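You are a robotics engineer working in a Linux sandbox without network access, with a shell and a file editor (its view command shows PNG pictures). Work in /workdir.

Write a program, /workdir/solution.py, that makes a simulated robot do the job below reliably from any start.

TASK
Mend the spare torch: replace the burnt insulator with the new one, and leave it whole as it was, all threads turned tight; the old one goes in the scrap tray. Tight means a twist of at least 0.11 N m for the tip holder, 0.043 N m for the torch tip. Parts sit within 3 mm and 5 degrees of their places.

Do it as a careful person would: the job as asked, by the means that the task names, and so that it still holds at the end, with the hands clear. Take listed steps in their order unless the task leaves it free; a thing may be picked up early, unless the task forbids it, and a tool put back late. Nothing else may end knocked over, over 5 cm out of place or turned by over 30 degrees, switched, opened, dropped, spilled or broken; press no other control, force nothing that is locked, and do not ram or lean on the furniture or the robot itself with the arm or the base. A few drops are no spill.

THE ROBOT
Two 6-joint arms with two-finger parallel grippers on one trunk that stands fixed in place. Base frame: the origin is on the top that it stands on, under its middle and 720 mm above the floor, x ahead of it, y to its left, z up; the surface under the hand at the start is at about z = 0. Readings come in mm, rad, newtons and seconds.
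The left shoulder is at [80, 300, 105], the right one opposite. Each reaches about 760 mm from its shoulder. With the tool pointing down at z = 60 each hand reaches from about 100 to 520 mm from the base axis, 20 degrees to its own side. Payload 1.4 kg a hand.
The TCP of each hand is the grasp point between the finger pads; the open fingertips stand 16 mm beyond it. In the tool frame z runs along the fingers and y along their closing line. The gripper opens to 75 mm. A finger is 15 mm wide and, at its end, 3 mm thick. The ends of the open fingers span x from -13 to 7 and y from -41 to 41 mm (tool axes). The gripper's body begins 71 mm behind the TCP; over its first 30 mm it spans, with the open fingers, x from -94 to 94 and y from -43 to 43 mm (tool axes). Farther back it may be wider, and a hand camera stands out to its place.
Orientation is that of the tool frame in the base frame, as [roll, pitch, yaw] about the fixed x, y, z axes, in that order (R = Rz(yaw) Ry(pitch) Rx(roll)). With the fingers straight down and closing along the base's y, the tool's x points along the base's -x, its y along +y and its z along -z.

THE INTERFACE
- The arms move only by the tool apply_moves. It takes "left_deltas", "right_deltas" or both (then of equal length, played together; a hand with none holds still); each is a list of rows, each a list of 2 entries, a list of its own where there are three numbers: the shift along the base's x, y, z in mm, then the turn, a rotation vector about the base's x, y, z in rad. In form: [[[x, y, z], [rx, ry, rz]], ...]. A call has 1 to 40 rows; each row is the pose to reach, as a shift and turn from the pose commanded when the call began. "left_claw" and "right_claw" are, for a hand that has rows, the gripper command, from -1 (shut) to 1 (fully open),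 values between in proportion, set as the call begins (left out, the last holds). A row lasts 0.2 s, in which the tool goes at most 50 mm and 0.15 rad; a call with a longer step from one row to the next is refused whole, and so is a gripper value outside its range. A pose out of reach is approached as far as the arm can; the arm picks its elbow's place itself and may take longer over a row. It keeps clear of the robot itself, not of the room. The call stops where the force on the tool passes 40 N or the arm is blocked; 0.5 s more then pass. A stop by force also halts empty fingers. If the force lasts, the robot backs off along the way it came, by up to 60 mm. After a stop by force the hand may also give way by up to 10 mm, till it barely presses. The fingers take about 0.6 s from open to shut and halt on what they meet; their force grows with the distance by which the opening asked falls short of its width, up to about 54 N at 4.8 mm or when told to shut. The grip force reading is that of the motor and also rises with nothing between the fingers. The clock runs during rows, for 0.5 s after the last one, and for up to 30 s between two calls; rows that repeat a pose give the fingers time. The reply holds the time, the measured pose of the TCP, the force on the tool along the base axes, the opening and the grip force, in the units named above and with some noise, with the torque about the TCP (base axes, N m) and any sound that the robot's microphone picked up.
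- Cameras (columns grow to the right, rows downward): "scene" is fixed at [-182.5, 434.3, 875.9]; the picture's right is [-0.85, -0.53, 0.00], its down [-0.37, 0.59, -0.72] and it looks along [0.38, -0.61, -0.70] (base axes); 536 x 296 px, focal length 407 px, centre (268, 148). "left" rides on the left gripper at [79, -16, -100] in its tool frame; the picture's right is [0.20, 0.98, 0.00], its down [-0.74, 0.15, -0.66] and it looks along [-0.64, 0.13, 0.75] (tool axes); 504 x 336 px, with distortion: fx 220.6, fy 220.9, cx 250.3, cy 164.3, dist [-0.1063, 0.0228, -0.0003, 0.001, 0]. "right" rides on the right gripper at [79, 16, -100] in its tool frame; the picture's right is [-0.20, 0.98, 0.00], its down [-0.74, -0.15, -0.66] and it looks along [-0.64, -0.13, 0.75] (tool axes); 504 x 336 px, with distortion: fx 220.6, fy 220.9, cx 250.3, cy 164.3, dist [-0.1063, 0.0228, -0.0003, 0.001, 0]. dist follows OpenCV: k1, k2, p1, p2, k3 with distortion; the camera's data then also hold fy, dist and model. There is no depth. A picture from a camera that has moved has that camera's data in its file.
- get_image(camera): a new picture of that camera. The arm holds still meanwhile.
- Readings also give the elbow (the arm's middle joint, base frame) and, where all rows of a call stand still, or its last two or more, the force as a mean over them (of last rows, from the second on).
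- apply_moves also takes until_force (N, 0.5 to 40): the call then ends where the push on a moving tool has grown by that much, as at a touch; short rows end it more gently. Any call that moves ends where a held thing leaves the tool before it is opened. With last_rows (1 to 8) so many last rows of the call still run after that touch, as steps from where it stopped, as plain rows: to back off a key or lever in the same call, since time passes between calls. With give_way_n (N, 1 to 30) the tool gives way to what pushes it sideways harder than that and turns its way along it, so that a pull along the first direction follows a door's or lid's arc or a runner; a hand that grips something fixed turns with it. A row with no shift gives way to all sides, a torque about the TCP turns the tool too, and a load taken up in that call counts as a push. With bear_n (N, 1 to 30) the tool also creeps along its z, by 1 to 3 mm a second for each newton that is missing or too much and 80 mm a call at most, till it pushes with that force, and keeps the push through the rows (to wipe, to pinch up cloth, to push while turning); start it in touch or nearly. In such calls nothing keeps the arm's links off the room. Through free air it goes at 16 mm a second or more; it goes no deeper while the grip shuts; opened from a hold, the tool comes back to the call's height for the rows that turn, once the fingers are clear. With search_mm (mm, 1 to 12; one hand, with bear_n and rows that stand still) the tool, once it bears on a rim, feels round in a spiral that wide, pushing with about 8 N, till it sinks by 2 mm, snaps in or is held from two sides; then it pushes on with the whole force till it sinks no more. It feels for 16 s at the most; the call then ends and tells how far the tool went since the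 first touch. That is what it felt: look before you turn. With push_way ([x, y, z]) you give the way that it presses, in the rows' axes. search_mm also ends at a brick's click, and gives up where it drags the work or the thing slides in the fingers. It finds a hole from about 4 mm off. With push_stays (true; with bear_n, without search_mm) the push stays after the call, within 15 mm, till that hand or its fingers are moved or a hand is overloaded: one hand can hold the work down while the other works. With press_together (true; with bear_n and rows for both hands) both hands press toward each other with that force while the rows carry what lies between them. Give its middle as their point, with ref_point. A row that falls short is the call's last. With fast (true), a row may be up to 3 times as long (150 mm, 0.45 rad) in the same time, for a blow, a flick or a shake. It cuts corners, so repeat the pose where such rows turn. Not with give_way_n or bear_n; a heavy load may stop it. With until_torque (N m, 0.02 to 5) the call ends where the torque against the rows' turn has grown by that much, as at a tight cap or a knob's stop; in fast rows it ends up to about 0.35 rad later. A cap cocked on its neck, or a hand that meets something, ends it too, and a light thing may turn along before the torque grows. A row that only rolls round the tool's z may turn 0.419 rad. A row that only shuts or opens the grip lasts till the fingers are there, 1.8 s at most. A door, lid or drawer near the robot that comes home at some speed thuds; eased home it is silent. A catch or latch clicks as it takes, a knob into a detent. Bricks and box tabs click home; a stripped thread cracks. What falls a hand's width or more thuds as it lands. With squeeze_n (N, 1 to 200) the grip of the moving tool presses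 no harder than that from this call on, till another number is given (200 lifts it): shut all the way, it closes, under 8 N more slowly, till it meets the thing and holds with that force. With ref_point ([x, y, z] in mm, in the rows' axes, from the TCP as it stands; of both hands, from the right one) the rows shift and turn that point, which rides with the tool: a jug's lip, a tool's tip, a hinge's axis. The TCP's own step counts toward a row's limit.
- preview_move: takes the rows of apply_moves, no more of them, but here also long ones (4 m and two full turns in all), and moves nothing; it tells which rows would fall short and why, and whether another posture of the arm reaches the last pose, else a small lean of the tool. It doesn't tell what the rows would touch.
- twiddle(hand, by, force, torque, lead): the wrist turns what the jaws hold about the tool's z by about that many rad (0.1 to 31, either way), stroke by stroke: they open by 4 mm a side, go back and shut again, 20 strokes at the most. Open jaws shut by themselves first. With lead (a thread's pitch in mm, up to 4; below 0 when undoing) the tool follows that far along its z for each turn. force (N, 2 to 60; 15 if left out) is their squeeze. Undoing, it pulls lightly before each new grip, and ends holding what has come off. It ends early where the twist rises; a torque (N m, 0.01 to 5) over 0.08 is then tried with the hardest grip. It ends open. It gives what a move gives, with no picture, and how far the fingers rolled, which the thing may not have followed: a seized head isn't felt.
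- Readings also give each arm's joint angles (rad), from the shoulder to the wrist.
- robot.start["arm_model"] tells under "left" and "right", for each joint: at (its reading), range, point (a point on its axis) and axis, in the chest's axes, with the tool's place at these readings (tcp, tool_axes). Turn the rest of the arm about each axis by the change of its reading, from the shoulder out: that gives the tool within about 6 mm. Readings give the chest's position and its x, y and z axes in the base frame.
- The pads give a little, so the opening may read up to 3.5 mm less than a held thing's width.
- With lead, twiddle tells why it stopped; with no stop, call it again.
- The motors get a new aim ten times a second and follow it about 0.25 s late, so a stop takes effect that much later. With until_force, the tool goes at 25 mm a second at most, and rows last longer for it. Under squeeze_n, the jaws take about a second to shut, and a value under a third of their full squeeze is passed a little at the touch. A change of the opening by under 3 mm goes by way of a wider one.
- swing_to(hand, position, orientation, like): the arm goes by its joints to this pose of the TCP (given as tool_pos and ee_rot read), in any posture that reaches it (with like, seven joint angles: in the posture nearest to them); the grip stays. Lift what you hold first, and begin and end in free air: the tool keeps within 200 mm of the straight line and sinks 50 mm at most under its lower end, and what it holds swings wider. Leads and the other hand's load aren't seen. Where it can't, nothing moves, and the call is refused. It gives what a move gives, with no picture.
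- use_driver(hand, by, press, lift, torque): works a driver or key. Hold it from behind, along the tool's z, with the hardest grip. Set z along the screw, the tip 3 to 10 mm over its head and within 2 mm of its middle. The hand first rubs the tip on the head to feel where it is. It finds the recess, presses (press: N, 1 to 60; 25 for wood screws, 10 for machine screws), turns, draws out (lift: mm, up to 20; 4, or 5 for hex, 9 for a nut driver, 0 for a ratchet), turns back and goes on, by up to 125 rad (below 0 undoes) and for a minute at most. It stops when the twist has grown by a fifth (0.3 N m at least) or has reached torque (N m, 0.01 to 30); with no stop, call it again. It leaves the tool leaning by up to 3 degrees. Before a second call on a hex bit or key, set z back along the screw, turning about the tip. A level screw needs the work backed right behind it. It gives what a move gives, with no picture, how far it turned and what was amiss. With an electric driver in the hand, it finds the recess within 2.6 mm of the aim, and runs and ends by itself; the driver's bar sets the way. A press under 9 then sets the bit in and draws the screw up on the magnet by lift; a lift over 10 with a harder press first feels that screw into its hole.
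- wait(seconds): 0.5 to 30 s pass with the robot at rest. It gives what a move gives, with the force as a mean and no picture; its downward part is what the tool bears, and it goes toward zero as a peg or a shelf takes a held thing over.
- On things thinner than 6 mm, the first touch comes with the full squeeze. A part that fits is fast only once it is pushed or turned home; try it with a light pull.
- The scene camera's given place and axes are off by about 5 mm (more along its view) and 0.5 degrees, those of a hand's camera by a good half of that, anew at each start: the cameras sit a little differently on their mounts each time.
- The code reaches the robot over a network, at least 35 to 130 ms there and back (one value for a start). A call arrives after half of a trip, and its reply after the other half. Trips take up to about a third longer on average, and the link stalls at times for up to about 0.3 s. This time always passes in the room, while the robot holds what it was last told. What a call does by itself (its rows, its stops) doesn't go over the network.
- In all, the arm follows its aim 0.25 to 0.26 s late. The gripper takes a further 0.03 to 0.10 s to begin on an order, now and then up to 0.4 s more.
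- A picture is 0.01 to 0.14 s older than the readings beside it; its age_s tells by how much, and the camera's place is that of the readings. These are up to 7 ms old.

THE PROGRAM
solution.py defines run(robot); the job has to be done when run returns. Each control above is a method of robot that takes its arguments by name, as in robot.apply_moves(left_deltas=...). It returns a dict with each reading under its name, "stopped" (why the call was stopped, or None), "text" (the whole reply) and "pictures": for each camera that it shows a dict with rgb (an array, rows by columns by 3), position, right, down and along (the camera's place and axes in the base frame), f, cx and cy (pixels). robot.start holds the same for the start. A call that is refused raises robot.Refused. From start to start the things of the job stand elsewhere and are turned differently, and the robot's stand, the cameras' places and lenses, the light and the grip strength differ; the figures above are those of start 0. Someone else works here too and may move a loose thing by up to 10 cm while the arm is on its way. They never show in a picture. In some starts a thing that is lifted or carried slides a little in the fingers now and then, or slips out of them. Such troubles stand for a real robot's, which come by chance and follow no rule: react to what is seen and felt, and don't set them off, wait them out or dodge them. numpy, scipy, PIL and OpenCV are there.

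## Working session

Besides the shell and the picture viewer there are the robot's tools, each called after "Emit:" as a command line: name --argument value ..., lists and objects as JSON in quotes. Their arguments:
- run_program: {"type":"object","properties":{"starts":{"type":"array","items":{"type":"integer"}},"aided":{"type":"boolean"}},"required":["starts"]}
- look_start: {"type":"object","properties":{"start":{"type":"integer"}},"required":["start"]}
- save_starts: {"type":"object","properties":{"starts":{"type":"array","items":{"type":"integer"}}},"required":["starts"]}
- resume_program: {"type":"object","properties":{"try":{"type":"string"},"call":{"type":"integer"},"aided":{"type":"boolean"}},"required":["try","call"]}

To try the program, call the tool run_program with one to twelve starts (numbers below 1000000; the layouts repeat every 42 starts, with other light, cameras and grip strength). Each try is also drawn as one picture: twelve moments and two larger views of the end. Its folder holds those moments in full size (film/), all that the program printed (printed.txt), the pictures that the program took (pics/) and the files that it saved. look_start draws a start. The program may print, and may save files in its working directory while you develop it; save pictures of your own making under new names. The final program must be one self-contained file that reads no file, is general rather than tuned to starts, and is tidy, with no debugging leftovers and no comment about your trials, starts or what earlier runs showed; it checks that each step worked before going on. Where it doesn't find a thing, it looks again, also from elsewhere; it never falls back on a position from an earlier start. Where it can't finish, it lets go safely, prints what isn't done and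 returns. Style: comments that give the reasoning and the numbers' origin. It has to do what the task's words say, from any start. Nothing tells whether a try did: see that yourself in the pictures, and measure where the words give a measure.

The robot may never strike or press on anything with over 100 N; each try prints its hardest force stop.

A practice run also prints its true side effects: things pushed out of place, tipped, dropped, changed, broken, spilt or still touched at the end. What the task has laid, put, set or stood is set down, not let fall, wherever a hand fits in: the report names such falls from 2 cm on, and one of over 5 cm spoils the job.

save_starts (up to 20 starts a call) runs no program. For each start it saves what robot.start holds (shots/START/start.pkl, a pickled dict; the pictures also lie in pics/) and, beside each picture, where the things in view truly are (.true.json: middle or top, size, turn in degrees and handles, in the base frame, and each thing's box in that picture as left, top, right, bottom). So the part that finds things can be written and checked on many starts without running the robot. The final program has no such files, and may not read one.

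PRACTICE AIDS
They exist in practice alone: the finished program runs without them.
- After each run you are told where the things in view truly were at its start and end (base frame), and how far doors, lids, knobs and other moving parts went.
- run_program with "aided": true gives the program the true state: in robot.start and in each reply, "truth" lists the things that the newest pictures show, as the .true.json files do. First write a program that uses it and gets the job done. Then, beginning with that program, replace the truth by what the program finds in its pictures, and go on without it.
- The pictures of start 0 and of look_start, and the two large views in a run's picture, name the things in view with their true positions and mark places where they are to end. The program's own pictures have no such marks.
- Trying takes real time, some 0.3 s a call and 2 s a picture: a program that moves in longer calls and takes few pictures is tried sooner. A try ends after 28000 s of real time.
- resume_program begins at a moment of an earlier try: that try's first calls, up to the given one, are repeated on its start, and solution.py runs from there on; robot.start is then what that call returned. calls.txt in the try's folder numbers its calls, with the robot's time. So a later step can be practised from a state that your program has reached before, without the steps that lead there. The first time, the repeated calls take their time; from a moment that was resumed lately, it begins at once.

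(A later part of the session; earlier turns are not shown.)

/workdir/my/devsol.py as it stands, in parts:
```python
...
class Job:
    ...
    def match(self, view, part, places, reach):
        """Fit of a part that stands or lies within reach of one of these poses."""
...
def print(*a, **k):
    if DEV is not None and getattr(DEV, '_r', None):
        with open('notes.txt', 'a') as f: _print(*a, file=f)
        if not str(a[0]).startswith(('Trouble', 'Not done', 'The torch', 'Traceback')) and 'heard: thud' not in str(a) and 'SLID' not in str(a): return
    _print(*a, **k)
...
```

```bash
cd /workdir && sed -n 831,1060p src/f_job.py; cat src/z_dev.py; cat my/ed.py; cat my/pr.sh my/tr.sh
```

```text
        hand.follow([hand.joints_near(pose(place[:3, 3], turn(tilt * turn(angle * UP)[:, 0])) @ upright)
                     for tilt, angle in zip(tilts, rows * np.pi / 6)], free=False)

    def pass_rim(self, rim, seat, yaw):
        """Get the held part's foot past an edge of the torch."""
        hand, bench, inside = self.hand, self.bench, max(rim - 8, seat)
        for attempt in range(8):
            if attempt % 2:
                self.rock(bench.seat(rim - 6), yaw, hand.part.rims[rim])
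            else:
                self.centre(rim + 4, yaw)
            if self.lower(bench.seat(max(rim - 5, seat)), yaw) < (rim + inside) / 2:
                return
        raise Trouble(f'the {hand.part.name} does not go onto the torch')

    def put_on(self, seat, yaw=None):
        """Slip the held part over the torch and lower it to a height.  Returns the height reached."""
        part, place = self.hand.part, self.bench.seat(seat)
        note('PUT ON', part.name)  #DEV
        yaw, _ = self.bring(place, yaw)
        top = seat + self.rise(part, place)
        if top > max(part.rims) + 5:
            self.centre(top, yaw)
        for rim in part.rims:
            self.pass_rim(rim, seat, yaw)
        return self.lower(place, yaw)

    def arc(self, angle, climb=0.0, step=0.11):
        """Joint angles that turn the hand about the torch's axis."""
        axis, here, count = self.bench.seat(0), self.hand.pose, int(abs(angle) / step) + 1
        return [self.hand.joints_near(raised(axis @ spin(angle * i / count) @ inv(axis) @ here,
                                             climb * i / count)) for i in range(1, count + 1)]

    def wind_back(self, part, yaw):
        """Let go of a part on the torch, turn the hand to a yaw and line it up there."""
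        hand = self.hand
        hand.relax()
        hand.open_to(part.width + SPARE_OPENING)
        bearing = hand.bearing(self.bench.torch[:3, 3])
        hand.follow(self.arc(yaw - bearing - wrapped(yaw_of(hand.pose) - bearing)))
        return self.line_up(part, yaw, holding(part, 0))

    def unscrew(self):
        """Turn the tip holder stroke by stroke, until a light pull takes it off its stud."""
        hand, part = self.hand, self.holder
        first, last = self.stroke(part)
        lead = PITCH * (last - first) / (2 * np.pi)
        view = self.reach_round(part, first, holding(part, 0))
        for _ in range(int(2 * (THREAD_START - part.seat) / lead)):
            part.place = self.bench.seat(self.height_on_torch(view, part))
            hold, before = self.pinch(part, first), hand.pose[2, 3]
            # Aiming 2 mm high pulls with 2 N as it turns; the 6 mm after that are the test.
            path = self.arc(last - first, lead + 2)
            end = hand.pose_at(path[-1])
            hand.follow(path + hand.line(end, raised(end, 6), 3), free=False)
            note('  turned', hand.opening, hand.reply[hand.side + '_moment'], hand.reply[hand.side + '_contact_force'], 'rose', hand.pose[2, 3] - before)  #DEV
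            if hand.pose[2, 3] - before > lead + 4.5:
                return self.lift(part, hold)
            view = self.wind_back(part, first)
        raise Trouble('the tip holder does not come off')

    def twist(self, part, angle, torque, step):
        """Turn a pinched part clockwise, bearing on it lightly.  Returns whether it took the torque."""
        hand = self.hand
        path = self.arc(-angle, -PITCH * angle / (2 * np.pi) - 3, step)
        before = hand.pose  #DEV
        stopped = hand.follow(path, free=False, until_torque=torque)
        note('  twisted', gap(before, hand.pose) * [1, 1, 1, 57, 57, 57], hand.opening, hand.reply[hand.side + '_moment'], hand.reply[hand.side + '_contact_force'], stopped)  #DEV
        return stopped is not None

    # The steps.  Each can be begun again after a mishap.

    def lay_aside(self, part):
        hand = self.nearest_hand(self.bench.torch)
        if self.bench.on_torch(part.place):
            self.get_ready(hand)
            if part is self.holder:
                self.unscrew()
            else:
                self.fetch(part, [hand])
            self.park()

    def scrap(self):
        bench = self.bench
        if bench.tray is None:
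            self.find_tray()
        self.fetch(self.burnt, self.hands, [raised(bench.tray, TRAY_FLOOR)])
        for _ in range(3):
            planned = bench.tray
            yaw, view = self.bring(raised(planned, TRAY_FLOOR))
            if not self.spot_tray(view):
                break
            if norm(gap(planned, bench.tray)[:2]) < 12:
                return self.set_down(raised(planned, TRAY_FLOOR), yaw)
        bench.tray = None
        raise Trouble('the scrap tray is not where it was')

    def leave_seated(self, part):
        """Let go of a part on the torch, and see that it is at the height of its seat."""
        part.place = self.bench.seat(part.seat)
        self.let_go(part)
        height = self.height_on_torch(self.observe(), part)
        if height > part.seat + 2.5:
            part.place = self.bench.seat(height)
            raise Trouble(f'the {part.name} stands {height - part.seat:.0f} mm off its seat')

    def fit_ring(self, part):
        self.fetch(part, self.hands, [self.bench.seat(part.seat)])
        if self.put_on(part.seat) > part.seat + 4:
            raise Trouble(f'the {part.name} does not go down to its seat')
        self.leave_seated(part)

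    def fit_holder(self):
        part, bench = self.holder, self.bench
        hand = self.nearest_hand(bench.torch)
        if bench.on_torch(part.place) and part.place[2, 3] < THREAD_START + 2:
            self.get_ready(hand)
            first, last = self.stroke(part)
            self.reach_round(part, last, holding(part, 0))
            self.pinch(part, last)
        else:
            self.fetch(part, [hand], [bench.seat(THREAD_START)], leans=[0])
            first, last = self.stroke(part)
            self.put_on(THREAD_START, last)
            part.place, hand.part = bench.seat(THREAD_START), None
            hand.relax()
        for _ in range(int(2 * (THREAD_START - part.seat) / PITCH * 2 * np.pi / (last - first))):
            stopped = self.twist(part, last - first, 0.25, 0.11)
            part.place = bench.seat(self.height_on_torch(self.wind_back(part, last), part))
            self.pinch(part, last)
            if stopped and part.place[2, 3] < part.seat + 1 and self.twist(part, 0.5, 0.25, 0.03):
                return self.leave_seated(part)
        raise Trouble('the tip holder does not turn tight')

    def try_tip(self):
        part = self.tip
        part.place = self.bench.seat(part.seat)
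        first, last = self.stroke(part)
        yaw = (first + last) / 2 + np.pi / 6
        self.reach_round(part, yaw, holding(part, 0))
        for _ in range(12):
            self.pinch(part, yaw)
            if self.twist(part, np.pi / 3, 0.1, 0.03):
                return self.let_go(part)
            self.wind_back(part, yaw)
        raise Trouble('the torch tip does not turn tight')

    def fit_nozzle(self):
        part, bench = self.nozzle, self.bench
        self.fetch(part, [self.nearest_hand(bench.torch)], [bench.seat(part.seat)])
        hand = self.hand
        self.put_on(part.seat)
        for force in 14, 5, 5:
            hand.press(force)
            note('  pressed', self.foot() - bench.torch[:3, 3], hand.reply[hand.side + '_contact_force'], hand.reply[hand.side + '_moment'])  #DEV
            if 'snap' in hand.reply['text']:
                return self.leave_seated(part)
        raise Trouble('the nozzle does not snap on')

    def steps(self):
        return [('finding the things', self.survey),
                ('taking the nozzle off', lambda: self.lay_aside(self.nozzle)),
                ('taking the tip holder off', lambda: self.lay_aside(self.holder)),
                ('taking the gas diffuser off', lambda: self.lay_aside(self.diffuser)),
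                ('scrapping the burnt insulator', self.scrap),
                ('fitting the new insulator', lambda: self.fit_ring(self.new)),
                ('fitting the gas diffuser', lambda: self.fit_ring(self.diffuser)),
                ('screwing the tip holder tight', self.fit_holder),
                ('making sure that the tip is tight', self.try_tip),
                ('fitting the nozzle', self.fit_nozzle),
                ('clearing the hands', self.draw_in)]

    def empty_hand(self):
        """After a mishap: put down what the hand still holds, or open it, and get it clear."""
        hand, part, bench = self.hand, self.hand.part, self.bench
        hand.relax()
        if part and hand.grips(part):
            return self.park()
        hand.part = None
        hand.open_to(hand.ajar)
        if part and norm(self.foot()[:2] - bench.torch[:2, 3]) < 12:
            return self.seek_on_torch(part, 0.0)       # the fingers will tell if it is not there
        hand.go(raised(hand.pose, max(110 - hand.pose[2, 3], 0)), tries=1)

    def recover(self):
        """Get back to where a step can begin: the hand empty, and the place of each part known."""
        self.mishaps.append(self.hand.pose)
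        self.empty_hand()
        if self.bench.torch is not None:
            lost = [part for part in self.bench.parts if part.place is None]
            for part in lost:
                self.find(part)
            if not lost:
                next(self.look_round())

    def give_up(self):
        for action in self.empty_hand, self.empty_hand, self.stow:
            try:
                action()
            except Trouble as trouble:
                print(f'Trouble in letting go: {trouble}.')


def run(robot):
    job = Job(robot)
    steps = job.steps()
    first = resume(job)  #DEV
    for index, (name, step) in enumerate(steps):
        if index < first: continue  #DEV
        checkpoint(job, index, name)  #DEV
        for attempt in range(ATTEMPTS):
            try:
                if attempt:
                    job.recover()
                step()
                break
            except Trouble as trouble:
                print(f'Trouble in {name}: {trouble}.')
        else:
            job.give_up()
            print('Not done:', ', '.join(name for name, _ in steps[index:]))
            return
    print('The torch is mended.')




# ---- development harness
import pickle, traceback, os, json, copy, time
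np.set_printoptions(linewidth=200, precision=2, suppress=True)
DEV = None
_print = print
def print(*a, **k):
    if DEV is not None and getattr(DEV, '_r', None):
        with open('notes.txt', 'a') as f: _print(*a, file=f)
        if not str(a[0]).startswith(('Trouble', 'Not done', 'The torch', 'Traceback')) and 'heard: thud' not in str(a) and 'SLID' not in str(a): return
    _print(*a, **k)
def note(*a):
    print(f'[{len(DEV.log):4d}]', *[f'{x:.2f}' if isinstance(x, (float, np.floating)) else (np.array(x) if isinstance(x, tuple) else x) for x in a], flush=True)
def extra(r):
    return [l for l in r['text'].split('\n') if not l.startswith(('left_', 'right_', 'chest', 'clock', 'truth')) and 'allow a turn' not in l]
def pack(r):
    r = dict(r)
    if r.get('pictures'):
        r['pictures'] = {k: {**p, 'rgb': cv2.imencode('.png', np.asarray(p['rgb']))[1]} for k, p in r['pictures'].items()}
    return r
def unpack(r):
    r = dict(r)
    if r.get('pictures'):
        r['pictures'] = {k: {**p, 'rgb': cv2.imdecode(p['rgb'], 1)} for k, p in r['pictures'].items()}
    return r
class EndOfLog(BaseException): pass
def checkpoint(job, index, name):
    note('STEP', index, name, 'cpu', time.process_time())
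    parts = list(job.bench.parts)
    hands = [{k: (parts.index(v) if isinstance(v, Part) else v) for k, v in h.__dict__.items() if k not in ('robot', 'chain', 'reply')} for h in job.hands]
    DEV.states[index] = copy.deepcopy(dict(call=len(DEV.log), hands=hands, hand=job.hands.index(job.hand), parts=[{k: getattr(p, k) for k in ('place',)} for p in parts],
        bench={k: v for k, v in job.bench.__dict__.items() if k not in ('parts', 'cells')}))
def resume(job):
    if DEV.step is None: return 0
    s = copy.deepcopy(DEV.states[DEV.step])
    for h, d in zip(job.hands, s['hands']):
        h.__dict__.update(d); h.__dict__.pop('lag', 0); h.part = None if h.part is None else job.bench.parts[h.part]
    job.hand = job.hands[s['hand']]
    for p, d in zip(job.bench.parts, s['parts']): p.__dict__.update(d)
    job.bench.__dict__.update(s['bench'])
    return DEV.step
class Dev:
    """replay = (folder, step, calls): state from that step's checkpoint, logged replies up to that call, then the robot"""
    def __init__(s, robot, replay=None):
        s._r = robot; s.log = []; s.old = []; s.states = {}; s.step = None
        s.Refused = robot.Refused if robot else type('Refused', (Exception,), {})
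        if replay:
            start, old, s.states = pickle.load(open(f'/workdir/{replay[0]}/log.pkl', 'rb'))
            s.step = replay[1]; first = s.states[s.step]['call']
            s.start, s.old, s.log = unpack(start), old[:max(replay[2], first)], old[:first]
        else: s.start = robot.start
    def __getattr__(s, n):
        def g(**k):
            if len(s.log) < len(s.old):
                name, _, r = s.old[len(s.log)]
                if name != n: raise EndOfLog(f'replay differs at {len(s.log)}: {name} / {n}')
                r = unpack(r)
            elif s._r is None: raise EndOfLog('end of log')
            else: r = getattr(s._r, n)(**k)
            s.log.append((n, k, pack(r)))
            if n == 'get_image' and r.get('truth'):
                print('         truth', '; '.join(f"{t['name']} {t['centre']}" + (f" tilt {t['tilt']}" if t.get('tilt') else '') for t in r['truth'] if 'centre' in t and t['name'] not in ('leaflet',)))
            if 'heard' in r.get('text', ''): print(f'[{len(s.log):4d}]', [l for l in extra(r) if 'heard' in l])
            return r
        return g
_run = run
def run(robot, replay=None):
    global DEV
    DEV = Dev(robot, replay or REPLAY)
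    try: _run(DEV)
    except EndOfLog as e: print(e)
    except Exception: print(traceback.format_exc())
    finally:
        if robot: pickle.dump((pack(DEV.start), DEV.log, DEV.states), open('log.pkl', 'wb'))
def sub(f,a,b,n=1):
    f='/workdir/src/'+{'a':'a_head','b':'b_things','c':'c_view','d':'d_hand','e':'e_bench','f':'f_job','z':'z_dev'}.get(f,f)+'.py'
    s=open(f).read(); assert s.count(a)>=1,(f,a); assert n==0 or s.count(a)==1,('many',a); open(f,'w').write(s.replace(a,b))
def between(f,a,b,new):
    f='/workdir/src/'+{'a':'a_head','b':'b_things','c':'c_view','d':'d_hand','e':'e_bench','f':'f_job','z':'z_dev'}.get(f,f)+'.py'
    s=open(f).read(); assert s.count(a)==1,a; i=s.index(a); j=s.index(b,i+1) if b else len(s); open(f,'w').write(s[:i]+new+s[j:])
#!/bin/bash
f=runs/$1/notes.txt; [ -f $f ] || f=runs/$1/printed.txt
grep -vE "^ +truth|  seen|  go |plate\?" $f | sed 's/np.float64//g' | cut -c1-${2:-200}
#!/bin/bash
# tr.sh run from-pattern thing [lines]
sed -n "/$2/,\$p" runs/$1/notes.txt | grep -v "plate?" | sed 's/np.float64//g' | awk -v n="$3" '/truth/{ if (match($0,n" [^;]*")) {s=substr($0,RSTART,RLENGTH); if (s!=l) print "      T", s; l=s}; next} {print}' | cut -c1-170 | head -${4:-80}
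```

```bash
cd /workdir && ls runs | tail -20; for r in runs/033_*; do echo == $r; grep -E "floor|SLID|Trouble|STEP" $r/notes.txt | sed 's/np.float64//g' | cut -c1-150; done
```

```text
027_start64
028_start46
028_start48
028_start50
028_start51
029_start51
030_start51
031_start106
031_start124
031_start46
031_start57
031_start60
031_start91
032_start5
033_start106
033_start124
033_start46
033_start60
033_start91
033_start92
== runs/033_start106
[   0] STEP 0 finding the things cpu 0.61
[  20] STEP 1 taking the nozzle off cpu 4.84
[  37] STEP 2 taking the tip holder off cpu 6.51
[ 105] STEP 3 taking the gas diffuser off cpu 10.66
[ 122] STEP 4 scrapping the burnt insulator cpu 12.15
[ 139] STEP 5 fitting the new insulator cpu 15.29
[ 167]   floor 0.00 -> 6.20
[ 180]   SLID
[ 196] STEP 6 fitting the gas diffuser cpu 31.91
[ 204]   floor 0.33 -> 1.76
[ 226] STEP 7 screwing the tip holder tight cpu 33.81
[ 231]   floor 0.10 -> 0.53
[ 317] STEP 8 making sure that the tip is tight cpu 38.21
[ 330] STEP 9 fitting the nozzle cpu 38.83
[ 361] STEP 10 clearing the hands cpu 41.90
== runs/033_start124
[   0] STEP 0 finding the things cpu 0.86
[  52] STEP 1 taking the nozzle off cpu 10.62
[  72] STEP 2 taking the tip holder off cpu 12.64
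[ 164] STEP 3 taking the gas diffuser off cpu 17.10
[ 184] STEP 4 scrapping the burnt insulator cpu 19.27
[ 201] STEP 5 fitting the new insulator cpu 22.22
Trouble in fitting the new insulator: the left hand has no free way to [31. 87. 58.].
Trouble in fitting the new insulator: neither hand has a way to move the new insulator.
[ 251]   floor 0.00 -> 4.93
[ 290]   SLID
[ 306] STEP 6 fitting the gas diffuser cpu 63.14
[ 312]   floor 2.59 -> 4.42
[ 333] STEP 7 screwing the tip holder tight cpu 65.60
[ 338]   floor 1.52 -> 1.20
Trouble in screwing the tip holder tight: the tip holder does not go onto the torch.
[ 375]   SLID
[ 400]   floor 0.62 -> 2.49
[ 409]   SLID
[ 506] STEP 8 making sure that the tip is tight cpu 74.61
[ 518] STEP 9 fitting the nozzle cpu 75.23
[ 544] STEP 10 clearing the hands cpu 78.28
== runs/033_start46
[   0] STEP 0 finding the things cpu 0.66
[  20] STEP 1 taking the nozzle off cpu 4.73
[  37] STEP 2 taking the tip holder off cpu 6.63
[  98] STEP 3 taking the gas diffuser off cpu 10.21
[ 115] STEP 4 scrapping the burnt insulator cpu 11.84
[ 133] STEP 5 fitting the new insulator cpu 14.48
[ 158] STEP 6 fitting the gas diffuser cpu 17.48
[ 165]   floor 3.88 -> 6.44
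[ 186] STEP 7 screwing the tip holder tight cpu 19.63
[ 191]   floor -0.03 -> 2.56
Trouble in screwing the tip holder tight: the fingers could not be set round the tip holder.
[ 208]   floor -0.00 -> 2.16
[ 289] STEP 8 making sure that the tip is tight cpu 32.01
[ 302] STEP 9 fitting the nozzle cpu 32.62
[ 332] STEP 10 clearing the hands cpu 35.11
== runs/033_start60
[   0] STEP 0 finding the things cpu 0.77
[  20] STEP 1 taking the nozzle off cpu 8.59
[  37] STEP 2 taking the tip holder off cpu 10.16
[ 102] STEP 3 taking the gas diffuser off cpu 14.60
[ 119] STEP 4 scrapping the burnt insulator cpu 16.23
[ 135] STEP 5 fitting the new insulator cpu 19.29
[ 141]   floor 0.00 -> 2.43
[ 161] STEP 6 fitting the gas diffuser cpu 21.30
Trouble in fitting the gas diffuser: the gas diffuser is not where it was.
[ 192]   floor 2.71 -> 2.88
[ 214]   floor 2.23 -> 2.83
[ 235]   floor 2.46 -> 3.14
[ 254]   floor 2.40 -> 3.59
[ 273]   floor 2.51 -> 3.78
[ 292]   floor 2.72 -> 4.48
Trouble in fitting the gas diffuser: neither hand has a way to move the gas diffuser.
[ 330]   floor 3.68 -> 4.82
[ 351]   floor 4.33 -> 4.92
[ 370]   floor 4.03 -> 5.70
[ 377]   SLID
[ 389]   floor 4.93 -> 11.21
Trouble in fitting the gas diffuser: the fingers could not be set round the tip holder.
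[ 404]   floor 0.00 -> 4.92
[ 411]   SLID
[ 423]   floor 2.25 -> 5.38
[ 445]   floor 5.18 -> 5.56
[ 466]   floor 5.41 -> 5.64
[ 473]   SLID
[ 485]   floor 1.93 -> 5.07
[ 507]   floor 4.40 -> 5.51
Trouble in fitting the gas diffuser: neither hand has a way to move the gas diffuser.
[ 547]   floor 5.14 -> 5.75
[ 566]   floor 5.85 -> 6.29
[ 587]   floor 4.54 -> 5.69
[ 597]   SLID
[ 609]   floor 2.65 -> 4.90
[ 634]   floor 4.83 -> 5.16
[ 654]   floor 4.57 -> 5.38
Trouble in fitting the gas diffuser: neither hand has a way to move the gas diffuser.
[ 691]   floor 5.76 -> 5.64
[ 711]   floor 4.83 -> 5.09
[ 730]   floor 4.84 -> 5.37
Trouble in fitting the gas diffuser: the fingers could not be set round the tip holder.
[ 747]   floor 0.00 -> 5.32
[ 768]   floor 5.52 -> 5.59
[ 787]   floor 5.44 -> 5.50
[ 807]   floor 5.42 -> 5.64
[ 829]   floor 4.78 -> 5.36
[ 839]   SLID
[ 850]   floor 2.90 -> 5.52
Trouble in fitting the gas diffuser: neither hand has a way to move the gas diffuser.
== runs/033_start91
[   0] STEP 0 finding the things cpu 0.68
[  20] STEP 1 taking the nozzle off cpu 3.89
[  37] STEP 2 taking the tip holder off cpu 5.62
[  97] STEP 3 taking the gas diffuser off cpu 9.09
[ 113] STEP 4 scrapping the burnt insulator cpu 10.71
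[ 131] STEP 5 fitting the new insulator cpu 13.72
[ 155] STEP 6 fitting the gas diffuser cpu 16.92
[ 160]   floor 1.85 -> 2.56
[ 181] STEP 7 screwing the tip holder tight cpu 19.17
[ 186]   floor -0.20 -> 2.38
Trouble in screwing the tip holder tight: the tip holder does not go onto the torch.
[ 235]   SLID
[ 260]   floor 0.59 -> 2.34
Trouble in screwing the tip holder tight: the tip holder does not go onto the torch.
[ 300]   SLID
[ 325]   floor 0.20 -> 2.35
[ 393] STEP 8 making sure that the tip is tight cpu 33.44
[ 404] STEP 9 fitting the nozzle cpu 34.06
[ 440] STEP 10 clearing the hands cpu 36.94
== runs/033_start92
[   0] STEP 0 finding the things cpu 0.60
[  20] STEP 1 taking the nozzle off cpu 7.14
[  36] STEP 2 taking the tip holder off cpu 9.26
[  94] STEP 3 taking the gas diffuser off cpu 12.80
[ 110] STEP 4 scrapping the burnt insulator cpu 14.35
[ 126] STEP 5 fitting the new insulator cpu 17.43
Trouble in fitting the new insulator: the new insulator is not where it was.
[ 165] STEP 6 fitting the gas diffuser cpu 22.59
[ 170]   floor 1.51 -> 2.69
[ 191] STEP 7 screwing the tip holder tight cpu 24.55
[ 196]   floor 1.79 -> 2.94
[ 287] STEP 8 making sure that the tip is tight cpu 29.20
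[ 299] STEP 9 fitting the nozzle cpu 29.80
Trouble in fitting the nozzle: the right hand was stopped (stopped in row 9 (right hand): the held thing left the tool; the commanded pose is now the 
Trouble in fitting the nozzle: the fingers could not be set round the nozzle.
[ 365] STEP 10 clearing the hands cpu 47.34
```

```bash
cd /workdir && cat my/plansim.py; cat my/ps.sh; cat my/rp.py; cat build.py
```

```text
"""kinematic dry run with stubbed vision: plansim.py [-m] starts..."""
import sys,io,contextlib,json,glob,pickle,time; sys.path.insert(0,'/workdir/my')
import devsol
from devsol import *
class D: log=[]; states={}; step=None
devsol.DEV=D
devsol.checkpoint=lambda *a: note('STEP',*a[1:])
def truth(s):
    T={}
    for f in glob.glob(f'/workdir/shots/{s}/pics/*.true.json'):
        d=json.load(open(f))
        for t in (d if isinstance(d,list) else d.get('things',d)): T[t['name']]=t
    return T
W={}
def P(t,z=0): return pose([*t['centre'][:2],z])@spin(np.radians(t['yaw']))
def dense(b):
    b=b[::max(1,len(b)//16)]; t=np.linspace(0,1,25)[:,None,None,None]; return (b[:,None]*t+b[None]*(1-t)).reshape(-1,3)
class FV(View):
    def __init__(s,hand,job):
        s.tool,s.mount,s.opening,s.focus=hand.pose,hand.mount,hand.opening,220.; s.anchored=True
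        s.valid=np.zeros((400,600),bool); s.valid[20:380,25:575]=True
        B=[W['leaf'],carry(W['tray'],TRAY[0][0]),W['block'],*[lathe(t) for t in TRUNK],*[carry(W['torch'],c) for c,_ in TORCH_BASE],carry(W['torch'],STEM)]
        B+=[carry(W[p.name],p.corners) for p in job.bench.parts if W.get(p.name) is not None]
        B+=[lathe((45,0),(45,200))+h.shoulder for h in job.hands if h is not hand]+[box(35,100,0,3)+h.shoulder for h in job.hands]
        cam=inv(s.camera); B=[b for b in B if (carry(cam,b)[:,2]>5).any()]
        B=[dense(b) if (carry(cam,b)[:,2]<=5).any() else b for b in B]; B=[b[carry(cam,b)[:,2]>5] for b in B]; B=[b for b in B if len(b)]
        s.bench=s.open_sight(B+job.hidden(s)); s.B=B
        yy,xx=np.mgrid[:400:4,:600:4]; g=s.on_level(np.c_[xx.ravel(),yy.ravel()].astype(float),0)
        s.bench&=((g[:,0]>-130)&(g[:,0]<650)&(abs(g[:,1])<620)).reshape(100,150).repeat(4,0).repeat(4,1)
    def sees(s,p,but):
        if carry(inv(s.camera),p)[2]<20: return False
        uv=s.project(p)
        if not(35<uv[0]<565 and 30<uv[1]<370): return False
        B=[b for b in s.B if norm(b.mean(0)[:2]-p[:2])>but and norm(b.mean(0)-s.camera[:3,3])<norm(p-s.camera[:3,3])+30]
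        return bool(s.sample(s.open_sight(B+s.fingers()),uv))
def observe(job,carve=True):
    h,b=job.hand,job.bench; v=FV(h,job)
    if v.sees(W['torch'][:3,3],70):
        if b.torch is None:
            b.torch=W['torch']
            for p in job.nozzle,job.holder,job.diffuser,job.burnt: p.place=b.seat(p.seat)
        h.sighted(h.pose,norm(v.camera[:3,3]-b.torch[:3,3]))
    if carve: b.carve(v)
    return v
def spot_tray(job,v):
    if v.sees(W['tray'][:3,3],10):
        job.bench.tray=W['tray']; job.bench.forget(carry(W['tray'],TRAY[0][0])); return True
    return False
def near_place(job,v,part,reach):
    w=W[part.name]
    return Fit(w,1.,100) if w is not None and lying(w)==lying(part.place) and norm(w[:2,3]-part.place[:2,3])<reach+2 else Fit(part.place,0.,100)
def spot(job,v,part,postures=None):
    w=W[part.name]
    return [Fit(w,1.,100)] if w is not None and v.sees(middle_of(part,w),5 if part is not job.nozzle else 30) else []
def follow(h,path,free=True,**o):
    for j in path:
        pts=carry(h.pose_at(j),gripper_points(h.opening)); l=carry(inv(W['leafpose']),pts)
        d=np.maximum(np.maximum(abs(l[:,0])-210,(-96-l[:,1]+l[:,2]*.506)*.89),np.maximum(l[:,2]-265,l[:,1]-96)).min(); W['hit']=min(W.get('hit',99),round(d))
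        if d<0: note('HIT')
    h.joints=h.command=path[-1]; W['calls']+=1
    return 'torque' if 'until_torque' in o else None
def send(h,c,**o): W['calls']+=1; h.reply={**h.reply,'text':'snap'}
Hand.follow,Hand.send=follow,send
Hand.open_to=lambda h,o: setattr(h,'opening',o)
Hand.grips=lambda h,p: p.name=='torch tip' or (W[p.name] is None if h.part or W[p.name] is None else norm(middle_of(p,W[p.name])-h.pose[:3,3])<45)
Job.observe,Job.spot_tray,Job.near_place,Job.spot=observe,spot_tray,near_place,spot
Job.check_hold=lambda *a: None
Job.calibrate_camera=lambda j: True
Job.height_on_torch=lambda j,v,p: p.seat
Job.fit_on_torch=lambda *a: NO_FIT
_lift,_let,_pinch,_lower=Job.lift,Job.let_go,Job.pinch,Job.lower
def lift(j,p,hold):
    W[p.name]=None; W['used'].append(f"{p.name.split()[0]}:{j.hand.side[0]}{lean_of(hold):.1f}"); _lift(j,p,hold)
def let(j,p): W[p.name]=p.place; _let(j,p)
def pinch(j,p,y): j.hand.opening=p.width; return _pinch(j,p,y)
def lower(j,place,yaw): _lower(j,place,yaw); j.hand.follow([j.hand.joints_near(tool_for(raised(place,-SAG),yaw,j.hand.hold))]); return place[2,3]
def bear(j,t): j.hand.follow([j.hand.joints_near(raised(t,-SAG))]); return 0.
Job.lift,Job.let_go,Job.pinch,Job.bear_down=lift,let,pinch,bear
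Hand.touches=lambda h: False
_rr=Job.reach_round
def rr(j,p,yaw,hold):
    rng=W['rng']
    if W['move']==p.name and not j.bench.on_torch(p.place):
        W['move']=None; b=j.bench
        solid=np.zeros(Bench.CELLS,bool)
        for c in [W['leaf'],carry(W['tray'],TRAY[0][0]),W['block'],lathe(TRUNK[0]),carry(W['torch'],PLATE)]+[box(35,100,0,3)+h.shoulder for h in j.hands]+[carry(W[q.name],q.corners) for q in b.parts if q is not p and W.get(q.name) is not None]: solid|=b.footprint(c)
        d=cv2.distanceTransform((~solid).astype(np.uint8),cv2.DIST_L2,5)*Bench.CELL
        for _ in range(500):
            a=rng.uniform(0,6.28); pt=W[p.name][:3,3]+rng.uniform(50,100)*np.array([np.cos(a),np.sin(a),0])
            if MARGIN<d.flat[b.distance(pt).argmin()]-p.radius<MARGIN+25: W[p.name]=pose(pt); W['used'].append(f'MOVE{pt[:2].round()}'); break
    return _rr(j,p,yaw,hold)
Job.reach_round=rr
MARGIN=12
_bring=Job.bring
def bring(j,place,yaw=None):
    p=j.hand.part; rng=W['rng']
    if W['drop']==p.name:
        W['drop']=None; a=j.foot().copy()
        for _ in range(200):
            pt=(a+(place[:3,3]-a)*rng.uniform(.2,.9)+rng.normal(0,35,3))*[1,1,0]; pt[2]=j.bench.floor(pt)
            w=laid(p,pt,rng.uniform(0,6.28)) if p.height>20 or rng.random()<.7 else pose(pt)
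            c=carry(w,p.corners); rel=j.bench.relief(j.hand); cells=np.rint((c[:,:2]-Bench.CORNER)/Bench.CELL).astype(int)
            if (rel[j.bench.footprint(c)]<=pt[2]+3).all(): break
        W[p.name]=w; W['used'].append(f'DROP{(middle_of(p,w)-W["torch"][:3,3]).round()}{"L" if lying(w) else "S"}')
        j.hand.follow([j.hand.joints_near(raised(pose((place[:3,3]-a)*[.4,.4,0])@j.hand.pose,max(135-j.hand.pose[2,3],0)))])
        raise Trouble('(dropped)')
    return _bring(j,place,yaw)
Job.bring=bring
def sim(s,quiet=True,new=None,tray=None,drop=None,move=None,seed=0):
    T=truth(s); W.clear(); W.update(calls=0,used=[],drop=drop,move=move,rng=np.random.default_rng(s+1000*seed))
    t=T['torch nozzle']; W['torch']=pose([*t['centre'][:2],0]); W['tray']=P(T['scrap tray'])
    W['new insulator']=P(T['new insulator']) if 'new insulator' in T else pose(W['torch'][:3,3]+[-20,110,0])
    if new is not None: W['new insulator']=pose([*new,0])
    if tray is not None: W['tray']=pose([*tray,0])
    W['leafpose']=P(T['leaflet']); assert W['leafpose'][0,1]>0; W['leaf']=carry(W['leafpose'],np.vstack([box(210,96,0,0),box(210,2,265,265)+[0,38,0]]))
    W['block']=box(20,20,0,15)+W['torch'][:3,3]+[0,-140,0]
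    for n,z in (('nozzle',50),('tip holder',92),('gas diffuser',74),('burnt insulator',62)): W[n]=raised(W['torch'],z)
    class R: start=pickle.load(open(f'/workdir/shots/{s}/start.pkl','rb')); Refused=KeyError
    out=io.StringIO(); t0=time.time()
    with contextlib.redirect_stdout(out):
        try: devsol._run(R)
        except Exception: print('Trouble CRASH',traceback.format_exc())
    L=out.getvalue().splitlines()
    if not quiet: print('\n'.join(l for l in L if '  go ' not in l))
    clear=[float(l.split('clear')[1].split()[0]) for l in L if 'travel' in l and 'clear' in l]
    print(s,L[-1][:60],'|',' '.join(W['used']),'| calls',W['calls'],'leaf',W.get('hit',0),'minclear',min(clear,default=0),f'{time.time()-t0:.0f}s',flush=True)
    for l in L:
        if 'Trouble' in l and '(dropped)' not in l and 'not where it was.' not in l: print('    ',l)
if __name__=='__main__':
    A=[a for a in sys.argv[1:] if a[0]!='-']
    N=['nozzle','tip holder','gas diffuser','burnt insulator','new insulator']
    seed=int(os.environ.get('SEED',0)); M=[N[i] for i in (0,1,2,4)]
    for s in filter(lambda s:s!=13,map(int,A)): sim(s,'-v' not in sys.argv,drop=N[(s+seed)%5] if '-d' in sys.argv else None,move=M[(s+seed)%4] if '-m' in sys.argv else None,seed=seed)
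#!/bin/bash
# ps.sh seed flags
export SEED=$1; shift
timeout 575 python my/plansim.py $@ $(seq 0 2 41) > my/o1.txt 2>&1 & timeout 575 python my/plansim.py $@ $(seq 1 2 41) > my/o2.txt 2>&1; wait
cat my/o1.txt my/o2.txt | uniq -c | sed 's/^ *1 //; s/The torch is mended./ok/; s/nozzle:r0.1 tip:r-\?0.0 gas:r-\?0.0//' | cut -c1-200
"""offline replay: from rp import *; job=replay('runs/014_start5',22)"""
import sys,io,contextlib; sys.path.insert(0,'/workdir/my')
import devsol
from devsol import *
VIEWS={}
def replay(folder,step=0,n=10**6,quiet=True):
    jobs=[]; init=Job.__init__; look=Hand.look
    def i2(s,r): init(s,r); jobs.append(s)
    def l2(s):
        v=look(s); VIEWS[len(devsol.DEV.log)]=v
        for k in sorted(VIEWS)[:-40]: del VIEWS[k]
        return v
    Job.__init__=i2; Hand.look=l2; VIEWS.clear()
    with contextlib.redirect_stdout(io.StringIO()) if quiet else contextlib.nullcontext(): devsol.run(None,(folder,step,n))
    Job.__init__=init; Hand.look=look
    return jobs[0]
def relief(job,pts=None):
    im=cv2.applyColorMap(np.clip(np.sqrt(job.bench.relief(job.hand))*13,0,255).astype(np.uint8),cv2.COLORMAP_TURBO)
    if pts is not None:
        c=np.rint((pts[:,:2]-Bench.CORNER)/Bench.CELL).astype(int); im[np.clip(c[:,0],0,239),np.clip(c[:,1],0,379)]=255
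    return im[::-1,::-1].repeat(2,0).repeat(2,1)
def shot(v,box=None,sc=4,label='',which=None,gain=1.0):
    im=np.clip(v.image*gain,0,255).astype(np.uint8)[...,::-1]
    D=v.drawn if which is None else [v.drawn[i] for i in which]
    if box is None: box=(190,60,400,260)
    x0,y0,x1,y1=box; im=cv2.resize(im[y0:y1,x0:x1],None,fx=sc,fy=sc,interpolation=cv2.INTER_CUBIC)
    for uv,met in D:
        for p,m in zip(uv,met):
            q=((p-[x0,y0]+.5)*sc).astype(int); cv2.circle(im,(int(q[0]),int(q[1])),1 if sc>3 else 0,(0,255,0) if m else (0,0,255),-1)
    im=im[::-1,::-1].copy(); cv2.putText(im,str(label),(4,16),0,.55,(0,255,255)); return im
def tile(ims,cols,out='/workdir/my/m.png'):
    h=max(i.shape[0] for i in ims); w=max(i.shape[1] for i in ims)
    ims=[cv2.copyMakeBorder(np.ascontiguousarray(i),0,h-i.shape[0],0,w-i.shape[1],0) for i in ims]
    while len(ims)%cols: ims.append(ims[0]*0)
    cv2.imwrite(out,np.vstack([np.hstack(ims[i:i+cols]) for i in range(0,len(ims),cols)]))
def states(run):
    """yields (job, view, state, truth in the job's frame)"""
    start,log,_=pickle.load(open(f'/workdir/runs/{run}/log.pkl','rb'))
    class R: pass
    R.start=unpack(start); job=Job(R)
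    class D: log=[]
    devsol.DEV=D
    t0=[t for t in start.get('truth',[]) if t['name']=='torch nozzle']
    for s in pickle.load(open(f'/workdir/runs/{run}/views.pkl','rb')):
        r=unpack(log[s['call']-1][2]); job.hand=h=job.hands[s['side']=='left']; b=job.bench
        v=View(r['pictures'][s['side']],s['tool'],s['mount'],s['opening']); v.anchored=s['anchored']
        b.torch,b.tray=s['torch'],s['tray']; h.part=None; h.hold=s['hold']; h.first_hold=s['first_hold']; h.opening=s['opening']
        for p in b.parts:
            p.place=s['places'][p.name]
            if p.name==s['held']: h.part=p
        T={t['name'].replace('torch nozzle','nozzle'):(np.array(t['centre'])-[*t0[0]['centre'][:2],0],t.get('tilt',0)) for t in r.get('truth',[]) if 'centre' in t} if t0 else {}
        yield job,v,s,T
if __name__=='__main__':
    replay(sys.argv[1],int(sys.argv[2]),int(sys.argv[3]) if len(sys.argv)>3 else 10**6,quiet=False)
import sys,glob,re,pickle,os
# build.py final [out] | dev [run folder, step [, calls]] | off
mode=sys.argv[1]
src=''.join(open(f).read() for f in sorted(glob.glob('/workdir/src/[a-y]_*.py')))
if mode=='final':
    src=''.join(l for l in src.splitlines(True) if not l.rstrip().endswith('#DEV'))
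    out=sys.argv[2] if len(sys.argv)>2 else '/workdir/solution.py'
else:
    replay=None
    if len(sys.argv)>3:
        replay=(sys.argv[2],int(sys.argv[3]),int(sys.argv[4]) if len(sys.argv)>4 else 0)
        print('resume at call',max(replay[2],pickle.load(open(replay[0]+'/log.pkl','rb'))[2][replay[1]]['call']))
    src+=open('/workdir/src/z_dev.py').read()+'REPLAY = %r\n'%(replay,)
    if os.environ.get('EXP'): src+=open(os.environ['EXP']).read()
    open('/workdir/my/devsol.py','w').write(src)
    out='/workdir/solution.py' if mode=='dev' else None
if out: open(out,'w').write(src)
compile(src,'s','exec'); print(len(src.splitlines()),'lines')
```

```bash
cd /workdir && my/tr.sh 033_start106 "STEP 5" "new insulator" 110
```

```text
[ 139] STEP 5 fitting the new insulator cpu 15.29
[ 139] plan new insulator ('left', (-8.8), 'lean', (0.0), 'swing', (-1.95))
[ 139] TAKE new insulator
[ 139] travel [ -43.94 -148.77  160.  ] clear 15 at 126.71 160.00 22
[ 144] mount [ 76.03 -16.16 -98.4 ] 0.87 119
[ 146]   seen no plate 0.00 0
[ 148]   seen no plate 0.00 0
[ 150]   seen no plate 0.00 0
[ 152]   seen [ -7.98 -13.54   4.94  -1.15  -2.66   2.3 ] 0.78 241 at [ 17.42 214.59 193.94]
      T new insulator [21.0, 114.0, 6.0]
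[ 154]   seen [-1.54  1.66 -1.46  0.53  0.72  0.13] 0.77 147 at [-82.32 165.87 189.3 ]
[ 156]   seen [-1.93  0.25 -0.02  0.12  0.36 -0.32] 0.86 132 at [-39.16 174.68 190.76]
[ 156] travel [-36.12 114.44 140.  ] clear 15 at 190.71 140.00 8
[ 158]   seen [-1.15  1.09 -2.03  0.47  0.16  0.19] 0.88 210 at [-37.63 115.39 137.43]
[ 158] travel [-12.04  38.15 140.  ] clear 15 at 137.87 140.00 7
[ 160]   seen [-0.18 -0.48 -2.85 -0.28 -0.29  0.03] 0.97 285 at [-12.66  38.33 136.93]
[ 161] travel [-142.42  124.22   58.  ] clear 9 at 188.00 188.00 34
[ 164]   seen no plate 0.00 0
[ 164]   match new insulator  [-146.26  116.93    6.  ] 0.97 106
      go [-3.7 -8.6 -1. ] -> [ 0.5  0.1 -0.3 -0.  -0.2  0.1] 
      go [  0.5   0.1 -28.8] -> [-0.9 -1.9  1.4 -0.5  0.1  0.1] 
[ 167]   lowered [0.94 2.96 4.2 ] [-1.4, 3.5, 14.6] [-0.22, 0.13, -0.08]
[ 167]   floor 0.00 -> 6.20
      go [-0.9 -3.  11.5] -> [-0.4 -0.4 -0.4  0.2 -0.1 -0.1] 
      go [-0.4 -0.4 -6.4] -> [-0.2 -0.9 -0.  -0.4  0.2  0.2] 
[ 170]   seen no plate 0.00 0
[ 170]   match new insulator  [-144.3   115.51   12.2 ] 0.60 129
[ 170]   off by [ 1.81 -2.33 -0.02 -0.36  0.18  0.24]
      go [ 1.8 -2.3 -0. ] -> [-1.7 -0.5  0.  -0.4 -0.   0.1] 
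      go [-1.7 -0.5  0. ] -> [-0.6  0.2  0.1 -0.  -0.   0.2] 
[ 173]   seen no plate 0.00 0
[ 173]   match new insulator  [-144.51  115.5    12.2 ] 0.59 127
[ 173]   off by [-0.81  0.16  0.11 -0.03 -0.02  0.24]
[ 175]   shut 19.60 23.90
      T new insulator [21.0, 114.0, 40.0]
[ 177]   seen no plate 0.00 0
[ 177]   held new insulator [-0.31  1.49 -0.68] 0.52 92 | slid [-2.55  5.24 -0.99] 0.71 93 opening 19.60
[ 177] PUT ON new insulator
[ 177] travel [ -0.44   1.39 132.6 ] clear 9 at 189.11 189.11 37
      T new insulator [165.0, -7.0, 116.0] tilt 2
[ 180]   seen [-0.98 -0.04 -0.88 -0.38 -0.21  0.06] 0.99 323 at [ -1.9   -0.37 131.92]
[ 180]   held new insulator [-0.1   1.26 -0.59] 0.49 91 | slid [-2.75  5.77 -0.65] 0.81 94 opening 19.60
[ 180]   SLID
      go [ 0.7  4.1 -3. ] -> [ 0.2  1.   1.8 -0.2 -0.1 -0.3] 
      go [0.2 1.  1.8] -> [ 0.4  0.4  0.8 -0.1  0.1 -0.1] 
      T new insulator [163.0, -4.0, 112.0] tilt 2
[ 183]   seen [-1.22  0.09 -0.16  0.15 -0.04 -0.29] 0.99 328 at [ -2.76   3.37 127.97]
[ 183]   held new insulator [ 0.29 -0.32  0.61] 0.80 94 | slid [ 0.54 -0.38  2.47] 0.83 93 opening 19.60
[ 183]   off by [ 1.61  0.29  0.58 -0.87 -0.08  0.15]
      go [1.6 0.3 0.6] -> [-0.6  0.3  1.  -0.3 -0.1 -0.1] 
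      go [-0.6  0.3  1. ] -> [-0.6  0.5  0.6 -0.1  0.1 -0.1] 
      T new insulator [166.0, -3.0, 112.0] tilt 1
[ 186]   seen [-0.35  0.58  0.29  0.08 -0.16 -0.04] 1.00 326 at [ -0.91   3.71 128.26]
[ 186]   held new insulator [ 0.34 -0.34  0.54] 0.77 94 | slid [ 0.59 -0.41  2.5 ] 0.82 93 opening 19.60
[ 186]   off by [-0.22 -0.12  0.28 -0.11  0.3  -0.02]
      go [-0.2 -0.1 -8.7] -> [ 0.7 -0.1  0.3 -0.1 -0.1  0.2] 
      T new insulator [165.0, -3.0, 103.0] tilt 2
[ 188]   seen [ 0.13  0.05 -0.37  0.08 -0.15  0.09] 0.98 334 at [ -1.7    3.69 118.87]
[ 188]   held new insulator [ 0.28 -0.33  0.63] 0.82 94 | slid [ 0.52 -0.34  2.61] 0.84 93 opening 19.60
[ 188]   off by [ 0.55 -0.03  0.67 -0.24  0.03  0.11]
[ 189]   lowered [-0.58  0.28  1.89] [1.0, -2.5, 5.5] [-0.02, -0.01, -0.04]
[ 191]   lowered [-0.14 -1.22 -4.98] [0.4, -1.8, 0.9] [0.03, -0.02, 0.04]
[ 192]   lowered [-0.6  -1.4  -3.34] [-0.3, -1.7, 5.3] [-0.05, -0.1, 0.01]
      go [ 0.   0.  44.3] -> [-0.6 -0.5 -0.8 -0.   0.  -0.1] 
      T new insulator [165.0, -5.0, 68.0]
[ 196]   seen [-0.61 -0.59  0.45 -0.41 -0.01 -0.07] 1.00 349 at [ -1.68   2.15 129.27]
[ 196]   on torch new insulator [-0.21 -0.07 61.34] 0.76 102
[ 196] STEP 6 fitting the gas diffuser cpu 31.91
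[ 196] plan gas diffuser ('right', (15.0), 'lean', (0.0), 'swing', (0.0))
[ 196] TAKE gas diffuser
[ 196] travel [-43.94 171.62 160.  ] clear 9 at 129.27 160.00 14
[ 200] travel [ 105.06 -276.63   58.  ] clear 9 at 189.35 113.00 11
[ 202]   seen no plate 0.00 0
[ 202]   match gas diffuser  [ 105.32 -276.71    9.33] 0.96 108
      go [ -0.5  -1.  -26.3] -> [ 0.4  0.8  0.7  0.1 -0.3 -0. ] 
[ 204]   lowered [-0.88  0.7  -0.57] [1.5, -0.7, 7.3] [-0.17, -0.08, 0.05]
[ 204]   floor 0.33 -> 1.76
      go [ 0.9 -0.7 13. ] -> [-0.4  0.7 -0.7  0.1  0.3  0.1] 
      go [-0.4  0.7 -6.7] -> [ 1.  -1.1  0.3 -0.1 -0.2 -0.2] 
      go [ 1.  -1.1  0.3] -> [ 0.1  0.2  0.4 -0.   0.   0.1] 
[ 208]   seen no plate 0.00 0
[ 208]   match gas diffuser  [ 104.85 -277.61   10.76] 0.74 129
[ 208]   off by [-0.35 -0.69  0.43 -0.01  0.04  0.1 ]
[ 210]   shut 19.60 25.10
[ 212]   seen no plate 0.00 0
[ 212]   held gas diffuser [-0.78  0.83 -0.43] 0.59 88 | slid [-2.05  3.22  0.61] 0.67 89 opening 19.60
[ 212] PUT ON gas diffuser
[ 212] travel [ -0.17  -0.49 133.49] clear 9 at 126.00 133.49 20
[ 214]   seen [ 1.36  0.63 -0.17  0.53 -0.27 -0.19] 1.00 325 at [ -0.45   0.24 132.26]
[ 214]   held gas diffuser [-0.49  0.59  0.04] 0.56 88 | slid [  1.38  10.83 -15.36] 0.31 105 opening 19.60
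      go [ 0.3 -0.6 -7. ] -> [ 0.   0.7  1.   0.1 -0.3  0.3] 
      go [0.  0.7 1. ] -> [ 0.3  0.6  0.7  0.1 -0.2  0.2] 
[ 217]   seen [-0.27 -0.41 -0.37 -0.21  0.11  0.11] 0.99 325 at [ -0.76  -1.37 124.17]
[ 217]   held gas diffuser [-0.63  0.71 -0.09] 0.53 89 | slid [ 8.81 12.21 15.85] 0.39 108 opening 19.60
[ 217]   off by [ 0.59  0.89  1.19  0.2  -0.28  0.06]
      go [ 0.6  0.9 -7.8] -> [-0.6  0.5  1.8  0.1 -0.1  0.2] 
      go [-0.6  0.5  1.8] -> [ 0.4 -0.1 -0.1 -0.  -0.1  0.1] 
[ 220]   seen [ 0.29  0.53 -0.19 -0.    0.07  0.01] 0.99 335 at [ -0.25   0.16 116.31]
[ 220]   held gas diffuser [-0.53  0.83  0.24] 0.67 89 | slid [ 4.16 11.47 -7.64] 0.45 109 opening 19.60
[ 220]   off by [ 0.08 -0.65  0.16  0.27 -0.3   0.05]
[ 221]   lowered [ 1.03 -0.17 -4.98] [1.6, 2.4, 1.0] [-0.04, 0.0, 0.01]
[ 222]   lowered [-0.4   0.36 -0.31] [0.8, 1.0, 7.8] [0.01, 0.04, 0.0]
      go [ 0.   0.  32.3] -> [-1.3  0.7 -1.3 -0.   0.   0.2] 
[ 226]   seen [-1.42  0.74  0.07  0.1   0.01  0.32] 0.99 331 at [  0.3   -0.45 129.39]
[ 226]   on torch gas diffuser [ 0.42 -0.22 73.87] 0.70 109
[ 226] STEP 7 screwing the tip holder tight cpu 33.81
[ 226] plan tip holder ('right', (15.0), 'lean', (0.0), 'swing', (0.0))
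[ 226] TAKE tip holder
[ 227] travel [ 106.32 -161.14   74.1 ] clear 9 at 129.51 114.10 12
[ 229]   seen [ 0.72  0.11 -0.27  0.02  0.06 -0.18] 0.99 237 at [ 106.73 -159.91   75.04]
```

```bash
cd /workdir && cat > my/heldstat.py <<'E'
import re,sys,glob,numpy as np
R=[]
for f in sys.argv[1:]:
    for l in open(f+'/notes.txt'):
        m=re.match(r'\[ *(\d+)\] +held (.*?) \[(.*?)\] ([\d.]+) (\d+) \| slid \[(.*?)\] ([\d.]+) (\d+)',l)
        if m: R.append((f[5:],int(m[1]),m[2],np.array(m[3].split(),float),float(m[4]),np.array(m[6].split(),float),float(m[7])))
for n in sorted({r[2] for r in R}):
    S=[r for r in R if r[2]==n]
    print(n,len(S),'fit share pct',np.percentile([r[4] for r in S],[5,25,50,75,95]).round(2))
    for r in S:
        if r[6]>max(r[4]+.1,.6): print('    ',r[0],r[1],r[3],r[4],'|',r[5],r[6])
E
python my/heldstat.py runs/02[6-8]_* runs/030* runs/031_* | head -90
```

```text
Traceback (most recent call last):
  File "/workdir/my/heldstat.py", line 4, in <module>
    for l in open(f+'/notes.txt'):
             ~~~~^^^^^^^^^^^^^^^^
FileNotFoundError: [Errno 2] No such file or directory: 'runs/026_start1/notes.txt'
```

```bash
cd /workdir && python my/heldstat.py $(ls runs/02[6-9]_*/notes.txt runs/03[01]_*/notes.txt | xargs -n1 dirname) | head -90
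```

```text
burnt insulator 20 fit share pct [0.31 0.45 0.6  0.66 0.71]
     028_start48 137 [-0.98 -0.68 -0.73] 0.59 | [-1.55  1.85  3.67] 0.7
     031_start106 135 [-0.58 -0.67 -0.74] 0.47 | [-0.94 -1.8  -8.76] 0.7
gas diffuser 50 fit share pct [0.48 0.52 0.56 0.67 0.77]
new insulator 37 fit share pct [0.47 0.71 0.85 0.9  0.99]
nozzle 58 fit share pct [0.47 0.62 0.77 0.9  0.96]
     028_start48 336 [-1.12  1.91 -0.27] 0.58 | [-1.64  3.35  0.95] 0.7
     031_start124 66 [1.27 0.07 0.4 ] 0.19 | [ 3.68 16.61  2.68] 0.92
     031_start124 69 [0.55 1.83 0.14] 0.64 | [-0.17  3.5  -0.55] 0.93
tip holder 47 fit share pct [0.5  0.6  0.71 0.76 0.84]
     031_start60 235 [-1.82  1.1  -0.89] 0.63 | [-3.51  3.69 -0.04] 0.8
```

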